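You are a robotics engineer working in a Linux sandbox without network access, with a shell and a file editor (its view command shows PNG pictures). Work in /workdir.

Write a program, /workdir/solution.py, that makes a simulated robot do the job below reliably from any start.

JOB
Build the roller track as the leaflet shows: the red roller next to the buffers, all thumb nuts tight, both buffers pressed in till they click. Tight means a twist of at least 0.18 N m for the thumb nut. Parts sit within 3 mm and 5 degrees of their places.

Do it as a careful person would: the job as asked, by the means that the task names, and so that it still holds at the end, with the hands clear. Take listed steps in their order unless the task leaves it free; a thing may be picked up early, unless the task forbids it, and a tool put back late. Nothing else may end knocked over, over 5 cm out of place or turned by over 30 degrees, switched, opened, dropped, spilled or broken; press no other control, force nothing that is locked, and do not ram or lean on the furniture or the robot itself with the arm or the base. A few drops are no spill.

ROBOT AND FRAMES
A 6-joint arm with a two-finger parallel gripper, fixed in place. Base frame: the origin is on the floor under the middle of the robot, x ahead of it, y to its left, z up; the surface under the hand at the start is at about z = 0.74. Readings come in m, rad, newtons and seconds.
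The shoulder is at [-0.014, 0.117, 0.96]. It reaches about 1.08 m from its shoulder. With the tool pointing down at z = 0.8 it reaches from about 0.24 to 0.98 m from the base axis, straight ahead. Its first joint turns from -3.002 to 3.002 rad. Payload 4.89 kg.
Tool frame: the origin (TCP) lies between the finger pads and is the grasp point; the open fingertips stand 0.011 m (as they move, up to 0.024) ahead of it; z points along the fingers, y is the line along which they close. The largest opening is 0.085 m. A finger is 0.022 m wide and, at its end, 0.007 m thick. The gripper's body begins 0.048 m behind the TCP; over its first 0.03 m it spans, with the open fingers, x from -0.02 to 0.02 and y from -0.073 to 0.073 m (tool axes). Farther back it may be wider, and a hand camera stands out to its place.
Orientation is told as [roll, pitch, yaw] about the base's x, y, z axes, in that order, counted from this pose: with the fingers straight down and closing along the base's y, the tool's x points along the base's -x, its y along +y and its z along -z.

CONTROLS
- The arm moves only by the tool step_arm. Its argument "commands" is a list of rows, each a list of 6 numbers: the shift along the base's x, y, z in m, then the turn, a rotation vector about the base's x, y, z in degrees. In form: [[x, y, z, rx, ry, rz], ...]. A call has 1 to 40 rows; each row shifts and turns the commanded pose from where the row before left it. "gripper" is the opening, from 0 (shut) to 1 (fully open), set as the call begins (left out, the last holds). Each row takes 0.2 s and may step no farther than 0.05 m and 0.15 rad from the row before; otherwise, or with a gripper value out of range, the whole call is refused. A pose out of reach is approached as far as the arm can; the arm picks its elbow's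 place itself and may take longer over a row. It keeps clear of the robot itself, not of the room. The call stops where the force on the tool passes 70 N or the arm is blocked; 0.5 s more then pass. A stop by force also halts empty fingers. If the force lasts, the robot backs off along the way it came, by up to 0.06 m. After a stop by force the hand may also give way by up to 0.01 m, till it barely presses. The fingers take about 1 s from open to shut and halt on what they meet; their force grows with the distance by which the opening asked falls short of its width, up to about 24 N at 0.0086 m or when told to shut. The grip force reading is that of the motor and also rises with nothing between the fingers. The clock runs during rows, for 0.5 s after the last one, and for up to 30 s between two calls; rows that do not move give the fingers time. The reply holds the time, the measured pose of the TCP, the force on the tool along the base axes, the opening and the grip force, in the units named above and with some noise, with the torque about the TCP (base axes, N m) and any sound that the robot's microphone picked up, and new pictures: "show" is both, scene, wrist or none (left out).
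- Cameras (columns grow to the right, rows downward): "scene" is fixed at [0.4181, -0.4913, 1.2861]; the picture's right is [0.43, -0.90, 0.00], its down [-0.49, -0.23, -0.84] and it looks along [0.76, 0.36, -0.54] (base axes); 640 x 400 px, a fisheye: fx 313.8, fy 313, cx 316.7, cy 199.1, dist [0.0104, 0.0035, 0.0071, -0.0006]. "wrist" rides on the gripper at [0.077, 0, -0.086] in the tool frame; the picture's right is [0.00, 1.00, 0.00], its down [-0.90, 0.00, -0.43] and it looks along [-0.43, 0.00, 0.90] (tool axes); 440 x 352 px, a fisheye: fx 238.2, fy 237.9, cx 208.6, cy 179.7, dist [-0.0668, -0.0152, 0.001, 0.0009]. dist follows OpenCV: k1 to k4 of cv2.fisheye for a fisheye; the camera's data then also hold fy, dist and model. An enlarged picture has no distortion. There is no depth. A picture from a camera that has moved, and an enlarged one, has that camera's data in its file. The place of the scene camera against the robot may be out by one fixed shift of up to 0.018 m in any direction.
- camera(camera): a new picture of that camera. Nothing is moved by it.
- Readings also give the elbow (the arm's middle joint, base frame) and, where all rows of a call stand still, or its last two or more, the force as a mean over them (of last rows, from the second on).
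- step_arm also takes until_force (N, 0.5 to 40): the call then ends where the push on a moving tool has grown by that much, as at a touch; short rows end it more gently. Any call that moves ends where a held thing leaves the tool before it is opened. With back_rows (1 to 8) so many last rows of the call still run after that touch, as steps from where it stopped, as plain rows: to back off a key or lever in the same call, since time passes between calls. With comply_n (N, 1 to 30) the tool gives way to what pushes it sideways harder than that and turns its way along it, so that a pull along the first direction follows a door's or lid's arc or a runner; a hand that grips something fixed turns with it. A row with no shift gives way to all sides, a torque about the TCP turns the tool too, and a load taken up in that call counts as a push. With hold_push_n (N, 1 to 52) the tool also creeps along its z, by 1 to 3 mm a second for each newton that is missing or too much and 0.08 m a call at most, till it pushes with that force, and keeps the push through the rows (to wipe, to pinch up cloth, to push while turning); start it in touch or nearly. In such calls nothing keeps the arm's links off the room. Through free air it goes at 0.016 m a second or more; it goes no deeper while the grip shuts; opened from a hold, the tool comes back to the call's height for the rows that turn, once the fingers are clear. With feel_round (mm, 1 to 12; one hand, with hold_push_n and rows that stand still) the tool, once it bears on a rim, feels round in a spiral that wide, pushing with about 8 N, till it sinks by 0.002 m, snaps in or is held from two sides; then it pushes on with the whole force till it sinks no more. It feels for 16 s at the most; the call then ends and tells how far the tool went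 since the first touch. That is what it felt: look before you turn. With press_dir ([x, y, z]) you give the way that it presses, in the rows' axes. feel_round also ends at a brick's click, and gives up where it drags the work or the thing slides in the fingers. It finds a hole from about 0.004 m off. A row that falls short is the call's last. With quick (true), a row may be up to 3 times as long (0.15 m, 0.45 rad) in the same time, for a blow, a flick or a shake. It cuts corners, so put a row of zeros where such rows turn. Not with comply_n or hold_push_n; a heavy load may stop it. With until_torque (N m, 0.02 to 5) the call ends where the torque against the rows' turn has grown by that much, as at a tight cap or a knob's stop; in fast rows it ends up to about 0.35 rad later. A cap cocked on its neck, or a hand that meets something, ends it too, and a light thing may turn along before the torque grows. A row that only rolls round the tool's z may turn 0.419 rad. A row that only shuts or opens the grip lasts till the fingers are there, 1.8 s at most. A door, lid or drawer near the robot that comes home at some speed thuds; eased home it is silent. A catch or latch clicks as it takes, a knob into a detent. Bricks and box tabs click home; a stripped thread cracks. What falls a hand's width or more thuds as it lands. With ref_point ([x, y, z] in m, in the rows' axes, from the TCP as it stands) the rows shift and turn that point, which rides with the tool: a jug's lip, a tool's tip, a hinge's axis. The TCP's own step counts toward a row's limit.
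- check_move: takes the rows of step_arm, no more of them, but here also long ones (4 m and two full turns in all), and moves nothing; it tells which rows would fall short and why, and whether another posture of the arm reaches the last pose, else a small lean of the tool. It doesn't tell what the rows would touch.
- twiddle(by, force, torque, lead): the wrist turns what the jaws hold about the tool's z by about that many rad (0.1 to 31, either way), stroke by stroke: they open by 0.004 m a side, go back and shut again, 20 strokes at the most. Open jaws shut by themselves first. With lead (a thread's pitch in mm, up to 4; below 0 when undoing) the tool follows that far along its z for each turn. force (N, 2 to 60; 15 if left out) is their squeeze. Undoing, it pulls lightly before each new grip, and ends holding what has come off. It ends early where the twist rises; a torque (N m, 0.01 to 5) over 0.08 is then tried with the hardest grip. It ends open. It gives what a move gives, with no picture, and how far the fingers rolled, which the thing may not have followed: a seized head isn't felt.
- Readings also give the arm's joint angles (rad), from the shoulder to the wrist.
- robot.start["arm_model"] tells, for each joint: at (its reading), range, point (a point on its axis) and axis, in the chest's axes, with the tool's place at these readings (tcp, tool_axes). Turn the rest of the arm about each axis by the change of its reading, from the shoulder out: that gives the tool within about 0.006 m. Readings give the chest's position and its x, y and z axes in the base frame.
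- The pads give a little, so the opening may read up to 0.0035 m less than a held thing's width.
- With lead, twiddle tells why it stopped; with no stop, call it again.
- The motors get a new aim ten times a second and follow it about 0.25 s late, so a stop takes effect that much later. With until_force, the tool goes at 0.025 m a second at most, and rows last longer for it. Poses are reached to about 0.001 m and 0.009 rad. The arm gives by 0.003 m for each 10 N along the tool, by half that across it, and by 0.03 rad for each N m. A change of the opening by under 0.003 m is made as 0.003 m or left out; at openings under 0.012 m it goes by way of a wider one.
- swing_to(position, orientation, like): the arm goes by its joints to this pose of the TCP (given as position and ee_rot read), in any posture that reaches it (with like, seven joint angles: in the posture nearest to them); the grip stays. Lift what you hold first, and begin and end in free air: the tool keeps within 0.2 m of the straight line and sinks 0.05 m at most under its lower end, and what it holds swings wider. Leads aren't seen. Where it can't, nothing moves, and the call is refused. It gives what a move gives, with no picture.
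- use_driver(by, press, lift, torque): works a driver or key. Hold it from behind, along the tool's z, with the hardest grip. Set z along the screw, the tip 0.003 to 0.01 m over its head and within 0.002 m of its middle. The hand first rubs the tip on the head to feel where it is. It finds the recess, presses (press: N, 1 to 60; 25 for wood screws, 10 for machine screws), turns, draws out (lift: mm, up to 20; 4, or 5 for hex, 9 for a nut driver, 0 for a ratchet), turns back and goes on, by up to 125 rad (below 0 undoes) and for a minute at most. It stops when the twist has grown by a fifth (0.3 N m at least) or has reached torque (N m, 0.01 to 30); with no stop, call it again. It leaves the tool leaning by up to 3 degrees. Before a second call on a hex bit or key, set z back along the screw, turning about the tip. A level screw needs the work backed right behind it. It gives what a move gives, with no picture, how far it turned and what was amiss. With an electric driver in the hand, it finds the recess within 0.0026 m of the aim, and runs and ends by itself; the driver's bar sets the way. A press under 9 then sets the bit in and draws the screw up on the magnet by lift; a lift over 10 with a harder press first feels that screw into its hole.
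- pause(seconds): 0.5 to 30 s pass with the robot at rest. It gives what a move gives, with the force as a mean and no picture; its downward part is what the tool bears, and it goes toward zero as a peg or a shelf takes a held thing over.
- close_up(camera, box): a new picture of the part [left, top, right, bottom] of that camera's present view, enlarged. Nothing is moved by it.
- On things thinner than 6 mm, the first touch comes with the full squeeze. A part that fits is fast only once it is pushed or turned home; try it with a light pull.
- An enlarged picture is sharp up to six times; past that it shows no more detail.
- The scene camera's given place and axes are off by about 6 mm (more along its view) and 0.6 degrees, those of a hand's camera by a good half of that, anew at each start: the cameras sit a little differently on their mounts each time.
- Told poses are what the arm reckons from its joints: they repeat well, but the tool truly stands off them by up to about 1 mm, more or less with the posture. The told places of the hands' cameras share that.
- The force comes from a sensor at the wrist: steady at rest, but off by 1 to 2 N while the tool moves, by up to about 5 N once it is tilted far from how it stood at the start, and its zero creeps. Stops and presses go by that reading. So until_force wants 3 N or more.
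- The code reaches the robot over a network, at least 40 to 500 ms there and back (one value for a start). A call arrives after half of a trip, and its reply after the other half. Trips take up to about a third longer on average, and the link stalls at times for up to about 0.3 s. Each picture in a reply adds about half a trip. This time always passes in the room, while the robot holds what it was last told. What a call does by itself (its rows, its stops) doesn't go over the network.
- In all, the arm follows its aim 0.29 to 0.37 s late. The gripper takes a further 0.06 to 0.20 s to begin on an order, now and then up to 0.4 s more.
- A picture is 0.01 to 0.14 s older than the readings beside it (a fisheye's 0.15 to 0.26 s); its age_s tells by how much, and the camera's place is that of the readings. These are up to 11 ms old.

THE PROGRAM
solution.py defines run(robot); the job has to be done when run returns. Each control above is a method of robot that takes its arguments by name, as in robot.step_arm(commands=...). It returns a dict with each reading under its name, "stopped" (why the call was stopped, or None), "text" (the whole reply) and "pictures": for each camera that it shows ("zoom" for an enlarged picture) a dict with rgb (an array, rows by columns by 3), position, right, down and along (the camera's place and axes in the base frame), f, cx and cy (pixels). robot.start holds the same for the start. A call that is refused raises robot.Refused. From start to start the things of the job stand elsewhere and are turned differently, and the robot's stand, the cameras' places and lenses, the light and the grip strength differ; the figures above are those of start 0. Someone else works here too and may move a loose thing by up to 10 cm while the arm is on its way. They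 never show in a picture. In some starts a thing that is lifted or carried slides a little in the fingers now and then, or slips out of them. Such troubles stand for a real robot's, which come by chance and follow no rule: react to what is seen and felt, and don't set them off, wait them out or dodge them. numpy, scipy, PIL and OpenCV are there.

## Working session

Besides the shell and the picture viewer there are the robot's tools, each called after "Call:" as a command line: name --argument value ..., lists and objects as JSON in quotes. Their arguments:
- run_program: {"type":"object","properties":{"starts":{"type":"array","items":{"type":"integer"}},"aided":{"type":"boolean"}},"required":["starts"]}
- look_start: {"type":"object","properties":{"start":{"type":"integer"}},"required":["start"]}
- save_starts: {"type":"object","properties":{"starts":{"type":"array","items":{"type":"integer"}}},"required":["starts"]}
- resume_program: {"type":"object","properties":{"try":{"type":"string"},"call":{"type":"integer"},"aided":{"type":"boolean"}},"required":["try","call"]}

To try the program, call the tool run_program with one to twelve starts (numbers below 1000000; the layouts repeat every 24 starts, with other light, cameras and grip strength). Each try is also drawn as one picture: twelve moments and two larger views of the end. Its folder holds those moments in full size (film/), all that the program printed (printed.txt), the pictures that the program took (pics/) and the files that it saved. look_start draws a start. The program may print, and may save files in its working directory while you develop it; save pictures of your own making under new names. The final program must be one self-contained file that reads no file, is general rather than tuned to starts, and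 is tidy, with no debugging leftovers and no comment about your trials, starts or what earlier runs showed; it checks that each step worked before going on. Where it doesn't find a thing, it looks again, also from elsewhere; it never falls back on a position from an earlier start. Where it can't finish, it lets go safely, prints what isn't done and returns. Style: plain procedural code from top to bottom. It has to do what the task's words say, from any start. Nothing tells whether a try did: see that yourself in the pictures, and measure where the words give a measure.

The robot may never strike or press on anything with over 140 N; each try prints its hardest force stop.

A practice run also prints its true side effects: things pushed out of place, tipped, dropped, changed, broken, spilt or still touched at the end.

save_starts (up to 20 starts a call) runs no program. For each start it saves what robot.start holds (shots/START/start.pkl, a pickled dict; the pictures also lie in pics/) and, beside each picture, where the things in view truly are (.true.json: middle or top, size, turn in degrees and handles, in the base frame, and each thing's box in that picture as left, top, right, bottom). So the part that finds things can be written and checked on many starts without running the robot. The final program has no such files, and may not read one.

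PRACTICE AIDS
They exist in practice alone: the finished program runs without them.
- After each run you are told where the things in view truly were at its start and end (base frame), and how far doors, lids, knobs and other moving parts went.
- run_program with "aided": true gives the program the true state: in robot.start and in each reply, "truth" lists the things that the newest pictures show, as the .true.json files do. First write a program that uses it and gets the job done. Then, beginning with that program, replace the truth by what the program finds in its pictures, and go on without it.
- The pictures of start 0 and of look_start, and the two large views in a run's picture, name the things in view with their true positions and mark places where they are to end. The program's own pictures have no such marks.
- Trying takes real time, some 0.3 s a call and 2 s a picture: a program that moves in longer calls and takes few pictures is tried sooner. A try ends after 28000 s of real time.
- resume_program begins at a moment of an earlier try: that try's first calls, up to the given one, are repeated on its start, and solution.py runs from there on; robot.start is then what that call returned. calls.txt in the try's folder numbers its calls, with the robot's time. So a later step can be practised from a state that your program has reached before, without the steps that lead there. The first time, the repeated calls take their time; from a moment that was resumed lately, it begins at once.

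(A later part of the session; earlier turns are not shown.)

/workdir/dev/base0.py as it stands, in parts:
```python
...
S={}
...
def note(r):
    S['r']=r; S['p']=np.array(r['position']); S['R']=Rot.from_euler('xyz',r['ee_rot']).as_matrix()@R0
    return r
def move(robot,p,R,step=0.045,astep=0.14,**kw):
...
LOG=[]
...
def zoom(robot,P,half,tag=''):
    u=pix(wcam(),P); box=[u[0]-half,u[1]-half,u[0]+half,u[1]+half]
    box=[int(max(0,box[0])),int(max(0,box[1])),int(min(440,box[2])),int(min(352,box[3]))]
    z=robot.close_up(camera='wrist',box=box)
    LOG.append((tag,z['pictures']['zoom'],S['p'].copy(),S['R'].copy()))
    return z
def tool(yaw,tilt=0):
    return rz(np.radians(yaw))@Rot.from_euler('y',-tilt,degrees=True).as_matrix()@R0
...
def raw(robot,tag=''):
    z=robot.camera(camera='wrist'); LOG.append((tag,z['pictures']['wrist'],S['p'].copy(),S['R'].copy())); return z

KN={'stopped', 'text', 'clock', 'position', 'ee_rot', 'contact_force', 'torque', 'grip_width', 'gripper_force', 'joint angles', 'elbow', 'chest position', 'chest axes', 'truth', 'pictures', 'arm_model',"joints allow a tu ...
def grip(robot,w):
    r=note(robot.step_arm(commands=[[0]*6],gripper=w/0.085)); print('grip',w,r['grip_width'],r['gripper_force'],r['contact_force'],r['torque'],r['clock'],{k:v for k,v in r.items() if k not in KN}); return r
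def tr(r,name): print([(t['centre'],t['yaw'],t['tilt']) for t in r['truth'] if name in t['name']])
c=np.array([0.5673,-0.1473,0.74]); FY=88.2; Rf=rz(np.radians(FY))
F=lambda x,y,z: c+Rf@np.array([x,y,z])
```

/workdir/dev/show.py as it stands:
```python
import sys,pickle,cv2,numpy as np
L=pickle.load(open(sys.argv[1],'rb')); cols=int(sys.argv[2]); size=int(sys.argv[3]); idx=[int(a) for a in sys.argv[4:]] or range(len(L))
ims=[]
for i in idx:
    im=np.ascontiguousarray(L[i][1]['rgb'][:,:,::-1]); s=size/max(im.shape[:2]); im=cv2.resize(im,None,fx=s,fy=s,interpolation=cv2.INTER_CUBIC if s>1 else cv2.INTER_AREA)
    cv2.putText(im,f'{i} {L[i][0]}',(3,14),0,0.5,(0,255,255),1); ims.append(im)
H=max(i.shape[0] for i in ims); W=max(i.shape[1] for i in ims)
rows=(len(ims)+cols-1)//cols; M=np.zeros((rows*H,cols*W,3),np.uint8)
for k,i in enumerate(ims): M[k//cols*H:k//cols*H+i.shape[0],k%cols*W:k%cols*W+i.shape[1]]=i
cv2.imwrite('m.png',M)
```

Call:
resume_program --try "008_start0" --call 93 --aided true

```text
start 0: the program ran to its end; ended at 438 s after 43 calls; force stops 0; side effects: none; picture: runs/009_start0/film.png
truly, at the start (base frame, m): track frame middle [0.567, -0.148, 0.775], turned 88.0 degrees; steel roller middle [0.538, 0.294, 0.766], turned -87.0 degrees; steel roller middle [0.665, 0.14, 0.755], turned -88.0 degrees; steel roller middle [0.548, -0.422, 0.766], turned -55.0 degrees; steel roller middle [0.582, -0.471, 0.766], turned -55.0 degrees; steel roller middle [0.616, -0.521, 0.766], turned -55.0 degrees; red roller middle [0.541, 0.234, 0.766], turned -87.0 degrees; guide rail middle [0.712, -0.127, 0.748], turned -84.0 degrees; guide rail middle [0.792, -0.214, 0.748], turned -91.0 degrees; thumb nut middle [0.683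, 0.062, 0.748], turned -62.0 degrees; thumb nut middle [0.923, 0.233, 0.748], turned -17.0 degrees; thumb nut middle [0.782, 0.228, 0.748], turned 23.0 degrees; thumb nut middle [0.716, 0.277, 0.748], turned 157.0 degrees; rubber buffer middle [0.748, -0.411, 0.75], turned 172.0 degrees; rubber buffer middle [0.934, -0.456, 0.75], turned -22.0 degrees; red lead middle [0.548, 0.529, 0.743]
truly, at the end (base frame, m): track frame middle [0.567, -0.148, 0.775], turned 88.0 degrees; steel roller middle [0.568, -0.122, 0.776], turned -92.0 degrees; steel roller middle [0.57, -0.072, 0.776], turned -92.0 degrees; steel roller middle [0.564, -0.272, 0.776], turned -92.0 degrees; steel roller middle [0.565, -0.222, 0.776], turned -92.0 degrees; steel roller middle [0.567, -0.172, 0.776], turned -92.0 degrees; red roller middle [0.571, -0.023, 0.776], turned -92.0 degrees; guide rail middle [0.486, -0.144, 0.792], turned -92.0 degrees; guide rail middle [0.792, -0.214, 0.748], turned -91.0 degrees; thumb nut middle [0.489, -0.045, 0.808], turned 91.0 degrees; thumb nut middle [0.923, 0.233, 0.748], turned -17.0 degrees; thumb nut middle [0.782, 0.228, 0.748], turned 23.0 degrees; thumb nut middle [0.456, -0.248, 0.748], turned 84.0 degrees; rubber buffer middle [0.748, -0.411, 0.75], turned 172.0 degrees; rubber buffer middle [0.934, -0.456, 0.75], turned -22.0 degrees; roller cradle middle [0.582, -0.471, 0.755], turned -55.0 degrees
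0.074, 1.37]
chest position: [0.0, -0.0, 0.96]
chest axes: [[1.0, 0.0, 0.0], [0.0, 1.0, 0.0], [0.0, 0.0, 1.0]]
fingers rolled: 0.0
strokes: 0
stopped: the jaws are shut, and hold nothing
[([0.489, -0.045, 0.808], 91.0, 0), ([0.923, 0.233, 0.748], -17.0, 0), ([0.782, 0.228, 0.748], 23.0, 0), ([0.456, -0.248, 0.748], 84.0, 180)]
clock: 427.3
position: [0.4829, -0.2436, 0.8337]
ee_rot: [0.002, -0.003, -0.351]
contact_force: [0.6, 0.8, 0.1]
mean force: [0.66, 0.8, 0.18]
torque: [-0.12, 0.09, -0.01]
grip_width: 0.0
gripper_force: 19.7
joint angles: [-0.803, 0.262, 0.0, 2.161, 2.426, 1.567, -0.452]
elbow: [0.1422, -0.074, 1.37]
chest position: [0.0, -0.0, 0.96]
chest axes: [[1.0, 0.0, 0.0], [0.0, 1.0, 0.0], [0.0, 0.0, 1.0]]
fingers rolled: 0.0
strokes: 0
stopped: the jaws are shut, and hold nothing
[([0.489, -0.045, 0.808], 91.0, 0), ([0.923, 0.233, 0.748], -17.0, 0), ([0.782, 0.228, 0.748], 23.0, 0), ([0.456, -0.248, 0.748], 84.0, 180)]
clock: 430.6
position: [0.4829, -0.2436, 0.8337]
ee_rot: [0.002, -0.003, -0.351]
contact_force: [0.8, 0.6, 0.0]
mean force: [0.69, 0.77, 0.16]
torque: [-0.09, 0.12, -0.01]
grip_width: 0.0
gripper_force: 19.6
joint angles: [-0.803, 0.262, 0.0, 2.161, 2.426, 1.567, -0.452]
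elbow: [0.1422, -0.074, 1.37]
chest position: [0.0, -0.0, 0.96]
chest axes: [[1.0, 0.0, 0.0], [0.0, 1.0, 0.0], [0.0, 0.0, 1.0]]
fingers rolled: 0.0
strokes: 0
stopped: the jaws are shut, and hold nothing
[([0.489, -0.045, 0.808], 91.0, 0), ([0.923, 0.233, 0.748], -17.0, 0), ([0.782, 0.228, 0.748], 23.0, 0), ([0.456, -0.248, 0.748], 84.0, 180)]
clock: 434.0
position: [0.4829, -0.2436, 0.8337]
ee_rot: [0.002, -0.003, -0.351]
contact_force: [0.7, 0.9, 0.2]
mean force: [0.71, 0.74, 0.18]
torque: [-0.12, 0.11, 0.0]
grip_width: 0.0
gripper_force: 19.6
joint angles: [-0.803, 0.262, 0.0, 2.161, 2.426, 1.567, -0.452]
elbow: [0.1422, -0.074, 1.37]
chest position: [0.0, -0.0, 0.96]
chest axes: [[1.0, 0.0, 0.0], [0.0, 1.0, 0.0], [0.0, 0.0, 1.0]]
fingers rolled: 0.0
strokes: 0
stopped: the jaws are shut, and hold nothing
[([0.489, -0.045, 0.808], 91.0, 0), ([0.923, 0.233, 0.748], -17.0, 0), ([0.782, 0.228, 0.748], 23.0, 0), ([0.456, -0.248, 0.748], 84.0, 180)]
move [ 0.4832 -0.2447  0.88  ] -> [0.4837, -0.2447, 0.8799] [0.002, -0.003, -0.351] None [1.3, 0.4, -0.4] [-0.05, 0.19, -0.02] 0.0 19.4 436.6 {'mean force': [0.96, 0.44, -0.12]}
[([0.489, -0.045, 0.808], 91.0, 0), ([0.923, 0.233, 0.748], -17.0, 0), ([0.782, 0.228, 0.748], 23.0, 0), ([0.456, -0.248, 0.748], 84.0, 180)]
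```

```bash
cd /workdir; cat runs/009_start0/printed.txt | grep -v -e '^chest' -e '^elbow' -e '^joint' -e '^mean force' | head -72| cut -c1-210; python3 dev/show.py runs/009_start0/geo.pkl 5 350 0 1 2 3 4 5 6 7 8 9 10 11 12 13 14
```

```text
move [0.683 0.062 0.88 ] -> [0.683, 0.0617, 0.8798] [-0.002, 0.003, 0.007] None [-0.2, 0.0, 0.3] [-0.01, -0.04, -0.01] 0.0405 0.1 180.9 {'mean force': [0.22, 0.37, 0.16]}
move [0.683 0.062 0.79 ] -> [0.6828, 0.0616, 0.79] [-0.002, 0.004, 0.005] None [0.7, 0.0, 0.7] [-0.01, 0.1, 0.01] 0.0405 0.0 182.8 {'mean force': [0.99, 0.06, 0.09]}
move [0.683 0.062 0.767] -> [0.683, 0.0616, 0.7671] [-0.002, 0.004, 0.005] None [0.1, -0.5, 0.5] [0.07, 0.01, 0.0] 0.0405 0.1 185.6 {}
grip 0 0.0256 24.2 [0.3, -0.3, 0.7] [0.07, 0.02, 0.01] 187.3 {'mean force': [0.15, -0.37, 0.61]}
move [0.683 0.062 0.88 ] -> [0.6829, 0.0615, 0.8798] [-0.002, 0.004, 0.005] None [0.8, 0.0, -0.5] [0.0, 0.11, -0.02] 0.0256 23.2 189.5 {'mean force': [0.19, 0.1, 0.08]}
move [ 0.4895 -0.0448  0.88  ] -> [0.4893, -0.0449, 0.8802] [-0.002, 0.004, 0.005] None [0.7, 0.0, 0.4] [0.0, 0.1, -0.01] 0.0256 24.1 192.0 {'mean force': [-0.21, -0.35, 0.21]}
move [ 0.4895 -0.0448  0.845 ] -> [0.4896, -0.0451, 0.8452] [-0.002, 0.004, 0.005] None [0.2, 0.0, 0.5] [-0.01, 0.05, 0.01] 0.0256 23.4 193.7 {'mean force': [0.8, -0.1, 0.12]}
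move [ 0.4895 -0.0448  0.82  ] -> [0.4894, -0.0453, 0.8359] [-0.002, 0.004, 0.005] stopped in row 1: the force on the tool changed by as much as was asked; the commanded pose now lies on the row's line, as far 
clock: 262.1
position: [0.4888, -0.0454, 0.8345]
ee_rot: [-0.005, 0.0, -3.133]
contact_force: [0.7, 0.3, 0.2]
torque: [-0.04, 0.12, -0.01]
grip_width: 0.0384
gripper_force: 0.1
fingers rolled: 18.85
strokes: 7
[([0.489, -0.045, 0.811], -63.0, 0), ([0.923, 0.233, 0.748], -17.0, 0), ([0.782, 0.228, 0.748], 23.0, 0), ([0.716, 0.277, 0.748], 157.0, 0)]
clock: 325.7
position: [0.4886, -0.0452, 0.8326]
ee_rot: [0.002, 0.005, -3.129]
contact_force: [0.7, -0.1, -0.3]
torque: [0.02, 0.1, 0.0]
grip_width: 0.0384
gripper_force: 0.1
fingers rolled: 15.708
strokes: 6
[([0.489, -0.045, 0.809], 117.0, 0), ([0.923, 0.233, 0.748], -17.0, 0), ([0.782, 0.228, 0.748], 23.0, 0), ([0.716, 0.277, 0.748], 157.0, 0)]
clock: 372.6
position: [0.4888, -0.0453, 0.832]
ee_rot: [0.007, -0.01, -0.831]
contact_force: [0.9, 0.5, 0.2]
torque: [-0.07, 0.12, 0.0]
grip_width: 0.0384
gripper_force: 0.0
fingers rolled: 6.667
strokes: 5
stopped: the twist at the wrist rose to the torque asked for
[([0.489, -0.045, 0.808], 91.0, 0), ([0.923, 0.233, 0.748], -17.0, 0), ([0.782, 0.228, 0.748], 23.0, 0), ([0.716, 0.277, 0.748], 157.0, 0)]
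move [ 0.4895 -0.0448  0.88  ] -> [0.4894, -0.0449, 0.8802] [0.007, -0.01, -0.831] None [0.7, 0.1, -0.3] [-0.01, 0.1, -0.01] 0.0384 0.0 375.3 {'mean force': [0.6, 0.38, -0.02]}
[([0.489, -0.045, 0.808], 91.0, 0), ([0.923, 0.233, 0.748], -17.0, 0), ([0.782, 0.228, 0.748], 23.0, 0), ([0.716, 0.277, 0.748], 157.0, 0)]
move [0.716 0.277 0.88 ] -> [0.7162, 0.277, 0.8802] [-0.002, -0.003, 0.007] None [0.3, 0.0, 0.5] [-0.01, 0.03, -0.01] 0.0412 0.0 379.7 {'mean force': [0.84, 0.52, 0.18]}
move [0.716 0.277 0.79 ] -> [0.7156, 0.2765, 0.7902] [-0.004, -0.002, 0.007] None [0.4, 0.3, 0.5] [-0.04, 0.05, 0.01] 0.0412 0.1 381.6 {'mean force': [0.73, 0.23, -0.01]}
move [0.716 0.277 0.767] -> [0.7157, 0.2764, 0.767] [-0.004, -0.002, 0.007] None [0.6, 0.3, 0.5] [-0.04, 0.08, 0.0] 0.0412 0.1 384.3 {}
grip 0 0.0253 23.5 [0.3, 0.4, 0.6] [-0.04, 0.03, 0.0] 386.1 {'mean force': [0.46, 0.25, 0.54]}
move [0.716 0.277 0.88 ] -> [0.7157, 0.2775, 0.8801] [-0.004, -0.002, 0.007] None [0.6, 0.4, -0.4] [-0.06, 0.09, -0.01] 0.0253 24.0 388.2 {'mean force': [0.37, 0.38, -0.11]}
move [ 0.4832 -0.2435  0.88  ] -> [0.4828, -0.2435, 0.8801] [-0.004, -0.002, 0.007] None [1.2, 1.5, -0.2] [-0.23, 0.18, 0.0] 0.0253 24.0 392.4 {'mean force': [0.67, 0.28, -0.24]}
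move [ 0.4832 -0.2435  0.845 ] -> [0.4831, -0.2437, 0.8452] [-0.002, -0.003, 0.007] None [1.1, 0.9, 0.3] [-0.14, 0.15, 0.0] 0.0253 23.9 394.1 {'mean force': [1.12, 0.48, -0.07]}
move [ 0.4832 -0.2435  0.82  ] -> [0.4828, -0.2435, 0.8364] [-0.002, -0.002, 0.007] stopped in row 1: the force on the tool changed by as much as was asked; the commanded pose now lies on the row's line, as far
clock: 420.3
position: [0.4829, -0.2436, 0.8337]
ee_rot: [0.002, -0.003, -0.351]
contact_force: [0.6, 0.9, 0.1]
torque: [-0.13, 0.08, 0.0]
grip_width: 0.0
gripper_force: 19.1
fingers rolled: 3.491
strokes: 2
stopped: the grip shut on nothing
[([0.489, -0.045, 0.808], 91.0, 0), ([0.923, 0.233, 0.748], -17.0, 0), ([0.782, 0.228, 0.748], 23.0, 0), ([0.456, -0.248, 0.748], 84.0, 180)]
clock: 423.8
position: [0.4829, -0.2436, 0.8337]
ee_rot: [0.002, -0.003, -0.351]
contact_force: [0.7, 0.8, 0.1]
torque: [-0.12, 0.1, -0.01]
grip_width: 0.0
gripper_force: 19.6
fingers rolled: 0.0
strokes: 0
stopped: the jaws are shut, and hold nothing
[([0.489, -0.045, 0.808], 91.0, 0), ([0.923, 0.233, 0.748], -17.0, 0), ([0.782, 0.228, 0.748], 23.0, 0), ([0.456, -0.248, 0.748], 84.0, 180)]
clock: 427.3
```

View /workdir/m.png

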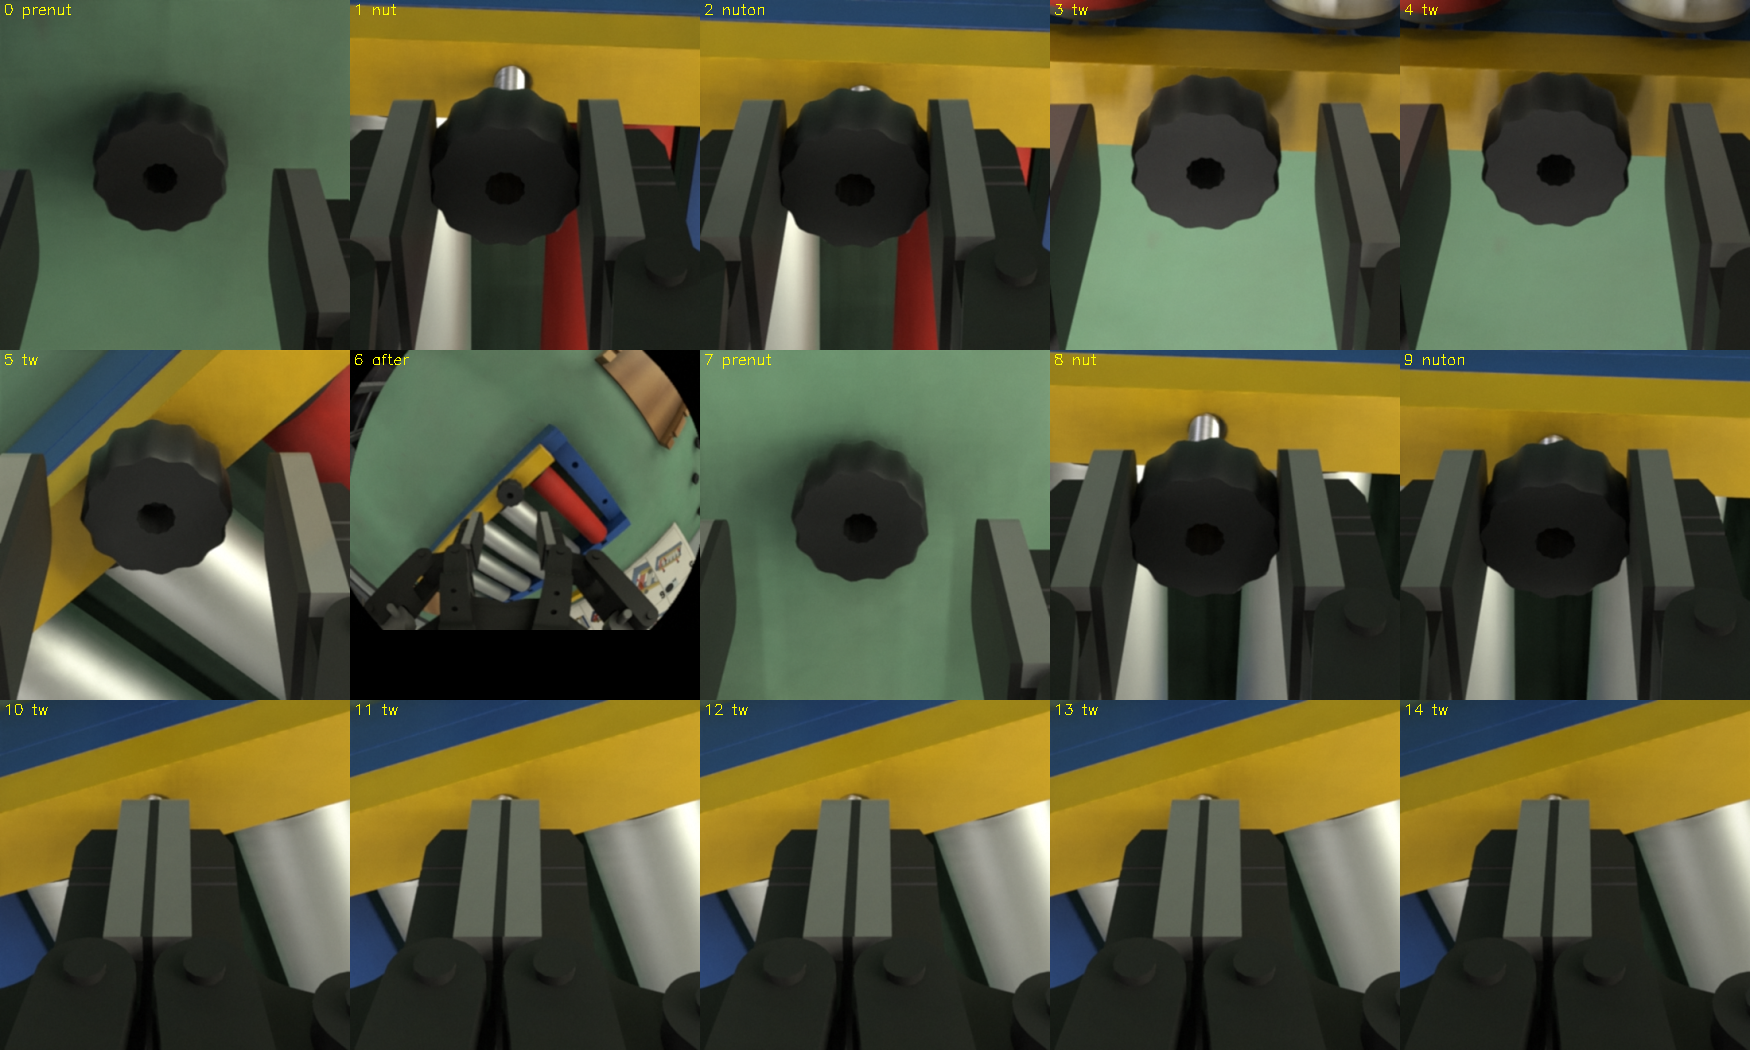

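```bash
cd /workdir; cat >> dev/base0.py <<'E'
def init2(robot):
    note(robot.start); c=robot.camera(camera='wrist')['pictures']['wrist']; S['c0']=c
    S['cp']=S['R'].T@(c['position']-S['p']); S['cr']=S['R'].T@np.array([c['right'],c['down'],c['along']]).T
def brief(tag,r): print('##',tag,r['position'],r['ee_rot'],r['contact_force'],r['torque'],r['grip_width'],r['clock'],(r['stopped'] or '')[:60],{k:v for k,v in r.items() if k not in KN and 'stopped' not in k})
E
cat dev/base0.py > solution.py; cat >> solution.py <<'E'
def run(robot):
    init2(robot)
    (x,y),(X,Y)=(0.683,0.062),(0.1,0.081)
    move(robot,[x,y,0.88],tool(0),gripper=0.040/0.085)
    move(robot,[x,y,0.79],tool(0))
    move(robot,[x,y,0.767],tool(0),until_force=6)
    grip(robot,0)
    move(robot,[x,y,0.88],tool(0))
    move(robot,F(X,Y,0.14),tool(0))
    P=F(X,Y,0)
    for dx,dy in [(a,0) for a in (-2,-1.5,-1,-0.5,0,0.5,1,1.5,2)]+[(0,a) for a in (-2,-1.5,-1,-0.5,0.5,1,1.5,2)]:
        r0=move(robot,P+[dx/1e3,dy/1e3,0.101],tool(0))
        r=move(robot,P+[dx/1e3,dy/1e3,0.086],tool(0),step=0.002,until_force=5); brief((dx,dy,np.round((np.array(r0['position'])-P)*1e3,1).tolist()),r)
        if dx==0 and dy in (0,2): zoom(robot,S['p']+S['R']@[0,0,0.02],50,'nut')
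        move(robot,S['p']+[0,0,0.008],tool(0))
    r0=move(robot,P+[0.002,0.0,0.099],tool(0))
    r=note(robot.step_arm(commands=[[0]*6]*5,hold_push_n=8,feel_round=3)); brief('feel',r); print(r['text'])
    zoom(robot,S['p']+S['R']@[0,0,0.02],50,'nut')
    pickle.dump(LOG,open('geo.pkl','wb'))
E
```

```text
(no output)
```

Call:
resume_program --try "008_start0" --call 93 --aided true

```text
start 0: the program ran to its end; ended at 293 s after 63 calls; force stops 0; side effects: track nut0 is still touched; picture: runs/010_start0/film.png
truly, at the start (base frame, m): track frame middle [0.567, -0.148, 0.775], turned 88.0 degrees; steel roller middle [0.538, 0.294, 0.766], turned -87.0 degrees; steel roller middle [0.665, 0.14, 0.755], turned -88.0 degrees; steel roller middle [0.548, -0.422, 0.766], turned -55.0 degrees; steel roller middle [0.582, -0.471, 0.766], turned -55.0 degrees; steel roller middle [0.616, -0.521, 0.766], turned -55.0 degrees; red roller middle [0.541, 0.234, 0.766], turned -87.0 degrees; guide rail middle [0.712, -0.127, 0.748], turned -84.0 degrees; guide rail middle [0.792, -0.214, 0.748], turned -91.0 degrees; thumb nut middle [0.683, 0.062, 0.748], turned -62.0 degrees; thumb nut middle [0.923, 0.233, 0.748], turned -17.0 degrees; thumb nut middle [0.782, 0.228, 0.748], turned 23.0 degrees; thumb nut middle [0.716, 0.277, 0.748], turned 157.0 degrees; rubber buffer middle [0.748, -0.411, 0.75], turned 172.0 degrees; rubber buffer middle [0.934, -0.456, 0.75], turned -22.0 degrees; red lead middle [0.548, 0.529, 0.743]
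truly, at the end (base frame, m): track frame middle [0.567, -0.147, 0.775], turned 88.0 degrees; steel roller middle [0.568, -0.122, 0.776], turned -92.0 degrees; steel roller middle [0.57, -0.072, 0.776], turned -92.0 degrees; steel roller middle [0.563, -0.272, 0.776], turned -92.0 degrees; steel roller middle [0.565, -0.222, 0.776], turned -92.0 degrees; steel roller middle [0.566, -0.172, 0.776], turned -92.0 degrees; red roller middle [0.571, -0.022, 0.776], turned -92.0 degrees; guide rail middle [0.486, -0.144, 0.792], turned -92.0 degrees; guide rail middle [0.792, -0.214, 0.748], turned -91.0 degrees; thumb nut middle [0.489, -0.045, 0.814], turned -64.0 degrees; thumb nut middle [0.923, 0.233, 0.748], turned -17.0 degrees; thumb nut middle [0.782, 0.228, 0.748], turned 23.0 degrees; thumb nut middle [0.716, 0.277, 0.748], turned 157.0 degrees; rubber buffer middle [0.748, -0.411, 0.75], turned 172.0 degrees; rubber buffer middle [0.934, -0.456, 0.75], turned -22.0 degrees; roller cradle middle [0.541, 0.234, 0.755], turned -87.0 degrees
es on the row's line, as far along as the tool got"}
## (0, 1.5, [0.6, 1.2, 101.4]) [0.49, -0.0435, 0.8383] [-0.002, -0.005, 0.005] [-0.2, -0.1, 0.5] [0.01, -0.02, 0.01] 0.0256 274.8 stopped in row 4: the force on the tool changed by as much a {}
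move [ 0.49   -0.0435  0.8463] -> [0.49, -0.0436, 0.8464] [0.003, 0.005, -0.003] None [0.5, 0.6, -1.0] [-0.1, 0.07, -0.02] 0.0256 23.3 276.6 {'mean force': [0.42, 0.48, -0.68]}
move [ 0.4895 -0.0428  0.841 ] -> [0.4897, -0.0427, 0.841] [0.003, 0.005, -0.003] None [0.4, 0.3, 0.4] [-0.05, 0.05, 0.0] 0.0256 24.5 278.2 {'mean force': [0.46, 0.23, 0.22]}
move [ 0.4895 -0.0428  0.826 ] -> [0.4898, -0.0428, 0.8382] [0.003, 0.005, -0.003] stopped in row 4: the force on the tool changed by as much as was asked; the commanded pose now lies on the row's line, as far along as the tool got [0.4, 0.1, 0.0] [-0.01, 0.06, 0.01] 0.0256 23.8 279.9 {'stopped in row 4': "the force on the tool changed by as much as was asked; the commanded pose now lies on the row's line, as far along as the tool got"}
## (0, 2, [0.2, 2.1, 101.0]) [0.4898, -0.0428, 0.8382] [0.003, 0.005, -0.003] [0.4, 0.1, 0.0] [-0.01, 0.06, 0.01] 0.0256 279.9 stopped in row 4: the force on the tool changed by as much a {}
move [ 0.4898 -0.0428  0.8462] -> [0.4892, -0.0426, 0.8462] [-0.002, -0.005, -0.003] None [0.8, 0.7, -0.5] [-0.09, 0.12, -0.01] 0.0256 24.1 282.4 {'mean force': [0.72, 0.67, -0.43]}
move [ 0.4915 -0.0448  0.839 ] -> [0.4908, -0.0453, 0.8389] [-0.002, -0.005, -0.003] None [0.4, 0.0, 0.3] [-0.01, 0.06, 0.01] 0.0256 23.9 284.1 {'mean force': [0.44, 0.1, 0.37]}
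## feel [0.4881, -0.0445, 0.8343] [-0.009, 0.011, 0.007] [0.7, -0.5, 0.2] [0.1, 0.08, 0.03] 0.0256 292.1 stopped in row 5: it sank and bears again, or is held from t {'mean force': [-0.68, -0.05, 7.46], 'the tool went since the first touch': [-0.0028, 0.0007, -0.0039]}
clock: 292.1
position: [0.4881, -0.0445, 0.8343]
ee_rot: [-0.009, 0.011, 0.007]
contact_force: [0.7, -0.5, 0.2]
mean force: [-0.68, -0.05, 7.46]
torque: [0.1, 0.08, 0.03]
grip_width: 0.0256
gripper_force: 23.8
joint angles: [-0.414, 0.148, 0.0, 2.307, 2.45, 1.583, -0.421]
elbow: [0.121, -0.0189, 1.3798]
joints allow a turn about the tool's z of: [3.316, -2.618]
the tool went since the first touch: [-0.0028, 0.0007, -0.0039]
chest position: [0.0, -0.0, 0.96]
chest axes: [[1.0, 0.0, 0.0], [0.0, 1.0, 0.0], [0.0, 0.0, 1.0]]
stopped in row 5: it sank and bears again, or is held from two sides; the commanded pose is now the measured one
```

```bash
cd /workdir; grep '##' runs/010_start0/printed.txt | cut -c1-330
```

```text
## (-2, 0, [-2.2, -1.1, 100.9]) [0.4878, -0.0456, 0.8358] [-0.002, 0.0, 0.003] [1.8, 1.1, -0.4] [-0.08, 0.05, -0.01] 0.0256 195.1 stopped in row 5: the force on the tool changed by as much a {}
## (-1.5, 0, [-2.1, 0.2, 101.1]) [0.4879, -0.045, 0.8333] [-0.003, -0.003, 0.002] [0.9, 0.1, 1.2] [-0.04, 0.09, 0.0] 0.0256 201.0 stopped in row 7: the force on the tool changed by as much a {}
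## (-1, 0, [-1.8, 0.6, 101.3]) [0.4877, -0.0453, 0.8338] [0.003, 0.0, 0.004] [0.8, -0.2, 0.6] [-0.11, 0.06, 0.01] 0.0256 206.6 stopped in row 6: the force on the tool changed by as much a {}
## (-0.5, 0, [-0.4, 0.5, 101.0]) [0.4892, -0.0442, 0.8384] [0.002, 0.004, -0.005] [0.3, 0.4, 0.9] [-0.06, 0.04, 0.01] 0.0256 211.9 stopped in row 4: the force on the tool changed by as much a {}
## (0, 0, [0.0, -0.2, 101.0]) [0.4898, -0.0449, 0.8383] [0.002, 0.004, -0.005] [0.7, 0.5, 0.6] [-0.08, 0.08, 0.0] 0.0256 217.2 stopped in row 4: the force on the tool changed by as much a {}
## (0.5, 0, [0.7, 0.7, 101.1]) [0.49, -0.0441, 0.8385] [-0.007, 0.0, 0.003] [0.5, 0.1, 0.8] [-0.01, 0.06, 0.0] 0.0256 223.1 stopped in row 4: the force on the tool changed by as much a {}
## (1, 0, [1.2, -0.3, 100.7]) [0.4905, -0.0452, 0.8383] [0.005, -0.004, 0.003] [0.7, -0.1, 0.9] [0.02, 0.07, 0.0] 0.0256 228.2 stopped in row 4: the force on the tool changed by as much a {}
## (1.5, 0, [1.1, -0.4, 101.6]) [0.4909, -0.045, 0.8382] [0.002, 0.003, -0.005] [0.5, 0.3, 0.6] [-0.03, 0.07, 0.0] 0.0256 233.4 stopped in row 4: the force on the tool changed by as much a {}
## (2, 0, [2.6, -0.1, 101.3]) [0.4917, -0.0447, 0.8383] [-0.007, 0.0, 0.004] [0.4, 0.1, 0.7] [0.0, 0.06, 0.01] 0.0256 238.6 stopped in row 4: the force on the tool changed by as much a {}
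## (0, -2, [0.0, -2.1, 100.9]) [0.4894, -0.0468, 0.8383] [0.006, -0.004, 0.004] [0.8, -0.4, 1.4] [0.07, 0.13, 0.01] 0.0256 243.8 stopped in row 4: the force on the tool changed by as much a {}
## (0, -1.5, [-0.4, -1.2, 101.1]) [0.4892, -0.0461, 0.8383] [0.002, 0.003, -0.005] [0.3, 0.2, 0.9] [-0.02, 0.04, 0.01] 0.0256 248.9 stopped in row 4: the force on the tool changed by as much a {}
## (0, -1, [0.8, -0.7, 101.0]) [0.4901, -0.0456, 0.8382] [-0.004, 0.0, 0.003] [0.1, 0.3, 0.7] [-0.04, -0.02, 0.0] 0.0256 254.0 stopped in row 4: the force on the tool changed by as much a {}
## (0, -0.5, [-0.2, -1.1, 100.8]) [0.4892, -0.0459, 0.8383] [-0.004, 0.0, 0.003] [0.3, 0.2, 0.6] [-0.03, 0.04, 0.01] 0.0256 259.4 stopped in row 4: the force on the tool changed by as much a {}
## (0, 0.5, [-0.4, 1.1, 100.8]) [0.4887, -0.0439, 0.8381] [0.007, -0.002, -0.004] [0.4, 0.8, 0.5] [-0.12, 0.04, 0.0] 0.0256 264.6 stopped in row 4: the force on the tool changed by as much a {}
## (0, 1, [0.6, 1.1, 101.4]) [0.4899, -0.0435, 0.8382] [-0.005, 0.002, -0.003] [0.0, 0.2, 0.7] [-0.05, -0.05, 0.0] 0.0256 269.6 stopped in row 4: the force on the tool changed by as much a {}
## (0, 1.5, [0.6, 1.2, 101.4]) [0.49, -0.0435, 0.8383] [-0.002, -0.005, 0.005] [-0.2, -0.1, 0.5] [0.01, -0.02, 0.01] 0.0256 274.8 stopped in row 4: the force on the tool changed by as much a {}
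## (0, 2, [0.2, 2.1, 101.0]) [0.4898, -0.0428, 0.8382] [0.003, 0.005, -0.003] [0.4, 0.1, 0.0] [-0.01, 0.06, 0.01] 0.0256 279.9 stopped in row 4: the force on the tool changed by as much a {}
## feel [0.4881, -0.0445, 0.8343] [-0.009, 0.011, 0.007] [0.7, -0.5, 0.2] [0.1, 0.08, 0.03] 0.0256 292.1 stopped in row 5: it sank and bears again, or is held from t {'mean force': [-0.68, -0.05, 7.46], 'the tool went since the first touch': [-0.0028, 0.0007, -0.0039]}
```

```bash
cd /workdir; cat dev/base0.py > solution.py; cat >> solution.py <<'E'
def run(robot):
    init2(robot)
    a=np.array([np.cos(np.radians(172)),np.sin(np.radians(172)),0]); C=np.array([0.748,-0.411,0.75])+0.0115*a
    ct=np.array([-0.0057,0,0.0187])
    move(robot,[0.6,-0.3,0.95],tool(-100))
    R=tool(-188,0); move(robot,C+[0,0,0.15],R,gripper=0.04/0.085); zoom(robot,C,60,'pre')
    R=tool(-188,-45); p=C-R@ct
    move(robot,p+[0,0,0.1],R);  move(robot,p+[0,0,0.03],R); zoom(robot,C,80,'pre')
    r=move(robot,p,R,until_force=6); brief('down',r)
    r=grip(robot,0); brief('grip',r); robot.camera(camera='scene')
    move(robot,p+[0,0,0.15],R); zoom(robot,S['p']+S['R']@ct,80,'held')
    R=tool(-91.8,45); H=F(0.1625,0.036,0.024); p=H+[0,0,0.028]-R@ct
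    move(robot,[0.6,-0.1,0.98],tool(-130,0))
    move(robot,p+[0,0,0.1],R); move(robot,p+[0,0,0.02],R); zoom(robot,H+[0,0,0.02],80,'over'); raw(robot,'over'); robot.camera(camera='scene')
    r=move(robot,p,R,step=0.002,until_force=5); brief('in',r); print('## left',S['p']-p); zoom(robot,H+[0,0,0.02],80,'in'); tr(r,'buffer')
    r=grip(robot,0.032); tr(r,'buffer'); zoom(robot,H+[0,0,0.02],80,'open')
    move(robot,S['p']+[0,0,0.06]-0.02*R[:,2],R)
    R=tool(-91.8); r=move(robot,H+[0,0,0.13],R,gripper=0); zoom(robot,H+[0,0,0.02],60,'top'); tr(r,'buffer')
    r=move(robot,H+[0,0,0.085],R)
    r=move(robot,H+[0,0,0.06],R,step=0.002,until_force=4); brief('touch',r)
    for i in range(14):
        r=note(robot.step_arm(commands=[[0,0,-0.001,0,0,0],[0]*6,[0]*6])); brief('push',r); tr(r,'buffer')
        if r['contact_force'][2]>35: break
    S['cmdp']=S['p']; r=move(robot,H+[0,0,0.13],R); zoom(robot,H+[0,0,0.02],60,'top'); tr(r,'buffer')
    pickle.dump(LOG,open('geo.pkl','wb'))
E
```

```text
(no output)
```

Call:
resume_program --try "008_start0" --call 93 --aided true

```text
start 0: the program ran to its end; ended at 252 s after 43 calls; force stops 0; side effects: none; picture: runs/011_start0/film.png
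truly, at the start (base frame, m): track frame middle [0.567, -0.148, 0.775], turned 88.0 degrees; steel roller middle [0.538, 0.294, 0.766], turned -87.0 degrees; steel roller middle [0.665, 0.14, 0.755], turned -88.0 degrees; steel roller middle [0.548, -0.422, 0.766], turned -55.0 degrees; steel roller middle [0.582, -0.471, 0.766], turned -55.0 degrees; steel roller middle [0.616, -0.521, 0.766], turned -55.0 degrees; red roller middle [0.541, 0.234, 0.766], turned -87.0 degrees; guide rail middle [0.712, -0.127, 0.748], turned -84.0 degrees; guide rail middle [0.792, -0.214, 0.748], turned -91.0 degrees; thumb nut middle [0.683, 0.062, 0.748], turned -62.0 degrees; thumb nut middle [0.923, 0.233, 0.748], turned -17.0 degrees; thumb nut middle [0.782, 0.228, 0.748], turned 23.0 degrees; thumb nut middle [0.716, 0.277, 0.748], turned 157.0 degrees; rubber buffer middle [0.748, -0.411, 0.75], turned 172.0 degrees; rubber buffer middle [0.934, -0.456, 0.75], turned -22.0 degrees; red lead middle [0.548, 0.529, 0.743]
truly, at the end (base frame, m): track frame middle [0.567, -0.148, 0.775], turned 88.0 degrees; steel roller middle [0.568, -0.122, 0.776], turned -92.0 degrees; steel roller middle [0.57, -0.072, 0.776], turned -92.0 degrees; steel roller middle [0.564, -0.272, 0.776], turned -92.0 degrees; steel roller middle [0.565, -0.222, 0.776], turned -92.0 degrees; steel roller middle [0.567, -0.172, 0.776], turned -92.0 degrees; red roller middle [0.571, -0.023, 0.776], turned -92.0 degrees; guide rail middle [0.486, -0.144, 0.792], turned -92.0 degrees; guide rail middle [0.792, -0.214, 0.748], turned -91.0 degrees; thumb nut middle [0.683, 0.062, 0.748], turned -62.0 degrees; thumb nut middle [0.923, 0.233, 0.748], turned -17.0 degrees; thumb nut middle [0.782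, 0.228, 0.748], turned 23.0 degrees; thumb nut middle [0.716, 0.277, 0.748], turned 157.0 degrees; rubber buffer middle [0.755, -0.415, 0.75], turned -94.0 degrees; rubber buffer middle [0.934, -0.456, 0.75], turned -22.0 degrees; roller cradle middle [0.541, 0.234, 0.755], turned -87.0 degrees
4, 0.09, 0.01] 0.0 231.6  {'mean force': [0.55, 0.08, 0.25]}
[([0.755, -0.415, 0.75], -94.0, 90), ([0.934, -0.456, 0.75], -22.0, 90)]
## push [0.5365, 0.0167, 0.8193] [0.002, -0.002, -1.602] [0.4, -0.1, 0.3] [0.01, 0.05, 0.01] 0.0 233.4  {'mean force': [0.52, -0.25, 0.2]}
[([0.755, -0.415, 0.75], -94.0, 90), ([0.934, -0.456, 0.75], -22.0, 90)]
## push [0.5365, 0.0165, 0.8183] [0.002, -0.002, -1.602] [0.5, -0.1, 0.2] [-0.01, 0.06, 0.01] 0.0 235.2  {'mean force': [0.48, -0.08, 0.05]}
[([0.755, -0.415, 0.75], -94.0, 90), ([0.934, -0.456, 0.75], -22.0, 90)]
## push [0.5365, 0.0167, 0.8175] [0.002, -0.002, -1.602] [0.4, 0.1, -0.1] [-0.04, 0.05, 0.0] 0.0 236.9  {'mean force': [0.37, 0.0, -0.09]}
[([0.755, -0.415, 0.75], -94.0, 90), ([0.934, -0.456, 0.75], -22.0, 90)]
## push [0.5365, 0.0166, 0.8162] [0.002, -0.002, -1.602] [0.6, 0.0, 0.0] [-0.02, 0.08, 0.01] 0.0 238.6  {'mean force': [0.76, 0.09, 0.21]}
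[([0.755, -0.415, 0.75], -94.0, 90), ([0.934, -0.456, 0.75], -22.0, 90)]
## push [0.5363, 0.0167, 0.8153] [0.002, -0.002, -1.602] [0.7, 0.4, 0.0] [-0.07, 0.09, 0.0] 0.0 240.3  {'mean force': [0.77, 0.29, 0.09]}
[([0.755, -0.415, 0.75], -94.0, 90), ([0.934, -0.456, 0.75], -22.0, 90)]
## push [0.5365, 0.0166, 0.8138] [0.002, -0.002, -1.602] [0.4, 0.5, 0.2] [-0.08, 0.05, -0.01] 0.0 242.0  {'mean force': [0.62, 0.34, 0.24]}
[([0.755, -0.415, 0.75], -94.0, 90), ([0.934, -0.456, 0.75], -22.0, 90)]
## push [0.5366, 0.0166, 0.8127] [0.002, -0.002, -1.602] [0.9, -0.1, -0.2] [0.02, 0.13, 0.0] 0.0 243.6  {'mean force': [0.7, 0.03, 0.02]}
[([0.755, -0.415, 0.75], -94.0, 90), ([0.934, -0.456, 0.75], -22.0, 90)]
## push [0.5364, 0.0168, 0.8116] [0.002, -0.002, -1.602] [0.2, 0.1, -0.1] [-0.02, 0.02, 0.0] 0.0 245.4  {'mean force': [0.44, 0.02, -0.19]}
[([0.755, -0.415, 0.75], -94.0, 90), ([0.934, -0.456, 0.75], -22.0, 90)]
## push [0.5367, 0.0167, 0.8106] [0.002, -0.002, -1.602] [0.5, -0.1, 0.5] [0.0, 0.07, 0.01] 0.0 247.1  {'mean force': [0.53, -0.03, 0.33]}
[([0.755, -0.415, 0.75], -94.0, 90), ([0.934, -0.456, 0.75], -22.0, 90)]
## push [0.5367, 0.0168, 0.8094] [0.002, -0.002, -1.602] [0.2, 0.0, 0.5] [-0.02, 0.03, 0.0] 0.0 248.8  {'mean force': [0.38, 0.0, 0.42]}
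[([0.755, -0.415, 0.75], -94.0, 90), ([0.934, -0.456, 0.75], -22.0, 90)]
move [0.5364 0.0163 0.894 ] -> [0.5358, 0.0153, 0.8941] [0.002, -0.002, -1.602] None [0.1, 0.7, -0.4] [-0.11, 0.0, -0.02] 0.0 19.6 250.8 {'mean force': [-0.16, 0.62, 0.16]}
[([0.755, -0.415, 0.75], -94.0, 90), ([0.934, -0.456, 0.75], -22.0, 90)]
```

```bash
cd /workdir; grep -e '##' -e '^\[' runs/011_start0/printed.txt | cut -c1-200; python3 dev/show.py runs/011_start0/geo.pkl 5 350; ls runs/011_start0/pics | grep scene
```

```text
## down [0.7274, -0.4088, 0.7769] [0.005, 0.785, 3.009] [2.3, 0.6, -2.1] [-0.12, -0.09, -0.07] 0.0405 191.6 stopped in row 1: the force on the tool changed by as much a {}
## grip [0.7274, -0.4088, 0.7769] [0.003, 0.785, 3.009] [2.4, 0.2, -3.3] [-0.11, -0.11, -0.06] 0.0173 193.3  {'mean force': [2.39, 0.31, -2.99]}
## in [0.537, 0.0332, 0.8014] [0.005, -0.783, -1.606] [1.0, 0.6, 0.4] [-0.04, 0.14, -0.1] 0.0 210.4  {}
## left [ 3.60452608e-05 -2.95495333e-04  2.07611845e-04]
[([0.755, -0.415, 0.75], -94.0, 90), ([0.934, -0.456, 0.75], -22.0, 90)]
[([0.755, -0.415, 0.75], -94.0, 90), ([0.934, -0.456, 0.75], -22.0, 90)]
[([0.755, -0.415, 0.75], -94.0, 90), ([0.934, -0.456, 0.75], -22.0, 90)]
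## touch [0.5366, 0.0166, 0.8243] [0.002, -0.002, -1.602] [0.6, 0.0, 1.0] [-0.01, 0.08, 0.01] 0.0 224.8  {}
## push [0.5366, 0.0168, 0.8233] [0.002, -0.002, -1.602] [0.6, 0.1, 0.4] [-0.01, 0.08, 0.01] 0.0 226.5  {'mean force': [0.63, 0.03, 0.52]}
[([0.755, -0.415, 0.75], -94.0, 90), ([0.934, -0.456, 0.75], -22.0, 90)]
## push [0.5365, 0.0167, 0.8222] [0.002, -0.002, -1.602] [0.3, 0.1, 0.3] [-0.02, 0.03, 0.01] 0.0 228.2  {'mean force': [0.48, 0.07, 0.28]}
[([0.755, -0.415, 0.75], -94.0, 90), ([0.934, -0.456, 0.75], -22.0, 90)]
## push [0.5366, 0.0166, 0.8211] [0.002, -0.002, -1.602] [0.6, 0.1, 0.1] [-0.01, 0.08, 0.02] 0.0 229.9  {'mean force': [0.53, 0.04, 0.27]}
[([0.755, -0.415, 0.75], -94.0, 90), ([0.934, -0.456, 0.75], -22.0, 90)]
## push [0.5365, 0.0166, 0.8201] [0.002, -0.002, -1.602] [0.7, 0.2, 0.1] [-0.04, 0.09, 0.01] 0.0 231.6  {'mean force': [0.55, 0.08, 0.25]}
[([0.755, -0.415, 0.75], -94.0, 90), ([0.934, -0.456, 0.75], -22.0, 90)]
## push [0.5365, 0.0167, 0.8193] [0.002, -0.002, -1.602] [0.4, -0.1, 0.3] [0.01, 0.05, 0.01] 0.0 233.4  {'mean force': [0.52, -0.25, 0.2]}
[([0.755, -0.415, 0.75], -94.0, 90), ([0.934, -0.456, 0.75], -22.0, 90)]
## push [0.5365, 0.0165, 0.8183] [0.002, -0.002, -1.602] [0.5, -0.1, 0.2] [-0.01, 0.06, 0.01] 0.0 235.2  {'mean force': [0.48, -0.08, 0.05]}
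[([0.755, -0.415, 0.75], -94.0, 90), ([0.934, -0.456, 0.75], -22.0, 90)]
## push [0.5365, 0.0167, 0.8175] [0.002, -0.002, -1.602] [0.4, 0.1, -0.1] [-0.04, 0.05, 0.0] 0.0 236.9  {'mean force': [0.37, 0.0, -0.09]}
[([0.755, -0.415, 0.75], -94.0, 90), ([0.934, -0.456, 0.75], -22.0, 90)]
## push [0.5365, 0.0166, 0.8162] [0.002, -0.002, -1.602] [0.6, 0.0, 0.0] [-0.02, 0.08, 0.01] 0.0 238.6  {'mean force': [0.76, 0.09, 0.21]}
[([0.755, -0.415, 0.75], -94.0, 90), ([0.934, -0.456, 0.75], -22.0, 90)]
## push [0.5363, 0.0167, 0.8153] [0.002, -0.002, -1.602] [0.7, 0.4, 0.0] [-0.07, 0.09, 0.0] 0.0 240.3  {'mean force': [0.77, 0.29, 0.09]}
[([0.755, -0.415, 0.75], -94.0, 90), ([0.934, -0.456, 0.75], -22.0, 90)]
## push [0.5365, 0.0166, 0.8138] [0.002, -0.002, -1.602] [0.4, 0.5, 0.2] [-0.08, 0.05, -0.01] 0.0 242.0  {'mean force': [0.62, 0.34, 0.24]}
[([0.755, -0.415, 0.75], -94.0, 90), ([0.934, -0.456, 0.75], -22.0, 90)]
## push [0.5366, 0.0166, 0.8127] [0.002, -0.002, -1.602] [0.9, -0.1, -0.2] [0.02, 0.13, 0.0] 0.0 243.6  {'mean force': [0.7, 0.03, 0.02]}
[([0.755, -0.415, 0.75], -94.0, 90), ([0.934, -0.456, 0.75], -22.0, 90)]
## push [0.5364, 0.0168, 0.8116] [0.002, -0.002, -1.602] [0.2, 0.1, -0.1] [-0.02, 0.02, 0.0] 0.0 245.4  {'mean force': [0.44, 0.02, -0.19]}
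[([0.755, -0.415, 0.75], -94.0, 90), ([0.934, -0.456, 0.75], -22.0, 90)]
## push [0.5367, 0.0167, 0.8106] [0.002, -0.002, -1.602] [0.5, -0.1, 0.5] [0.0, 0.07, 0.01] 0.0 247.1  {'mean force': [0.53, -0.03, 0.33]}
[([0.755, -0.415, 0.75], -94.0, 90), ([0.934, -0.456, 0.75], -22.0, 90)]
## push [0.5367, 0.0168, 0.8094] [0.002, -0.002, -1.602] [0.2, 0.0, 0.5] [-0.02, 0.03, 0.0] 0.0 248.8  {'mean force': [0.38, 0.0, 0.42]}
[([0.755, -0.415, 0.75], -94.0, 90), ([0.934, -0.456, 0.75], -22.0, 90)]
[([0.755, -0.415, 0.75], -94.0, 90), ([0.934, -0.456, 0.75], -22.0, 90)]
131_scene.json
131_scene.png
140_scene.json
140_scene.png
```

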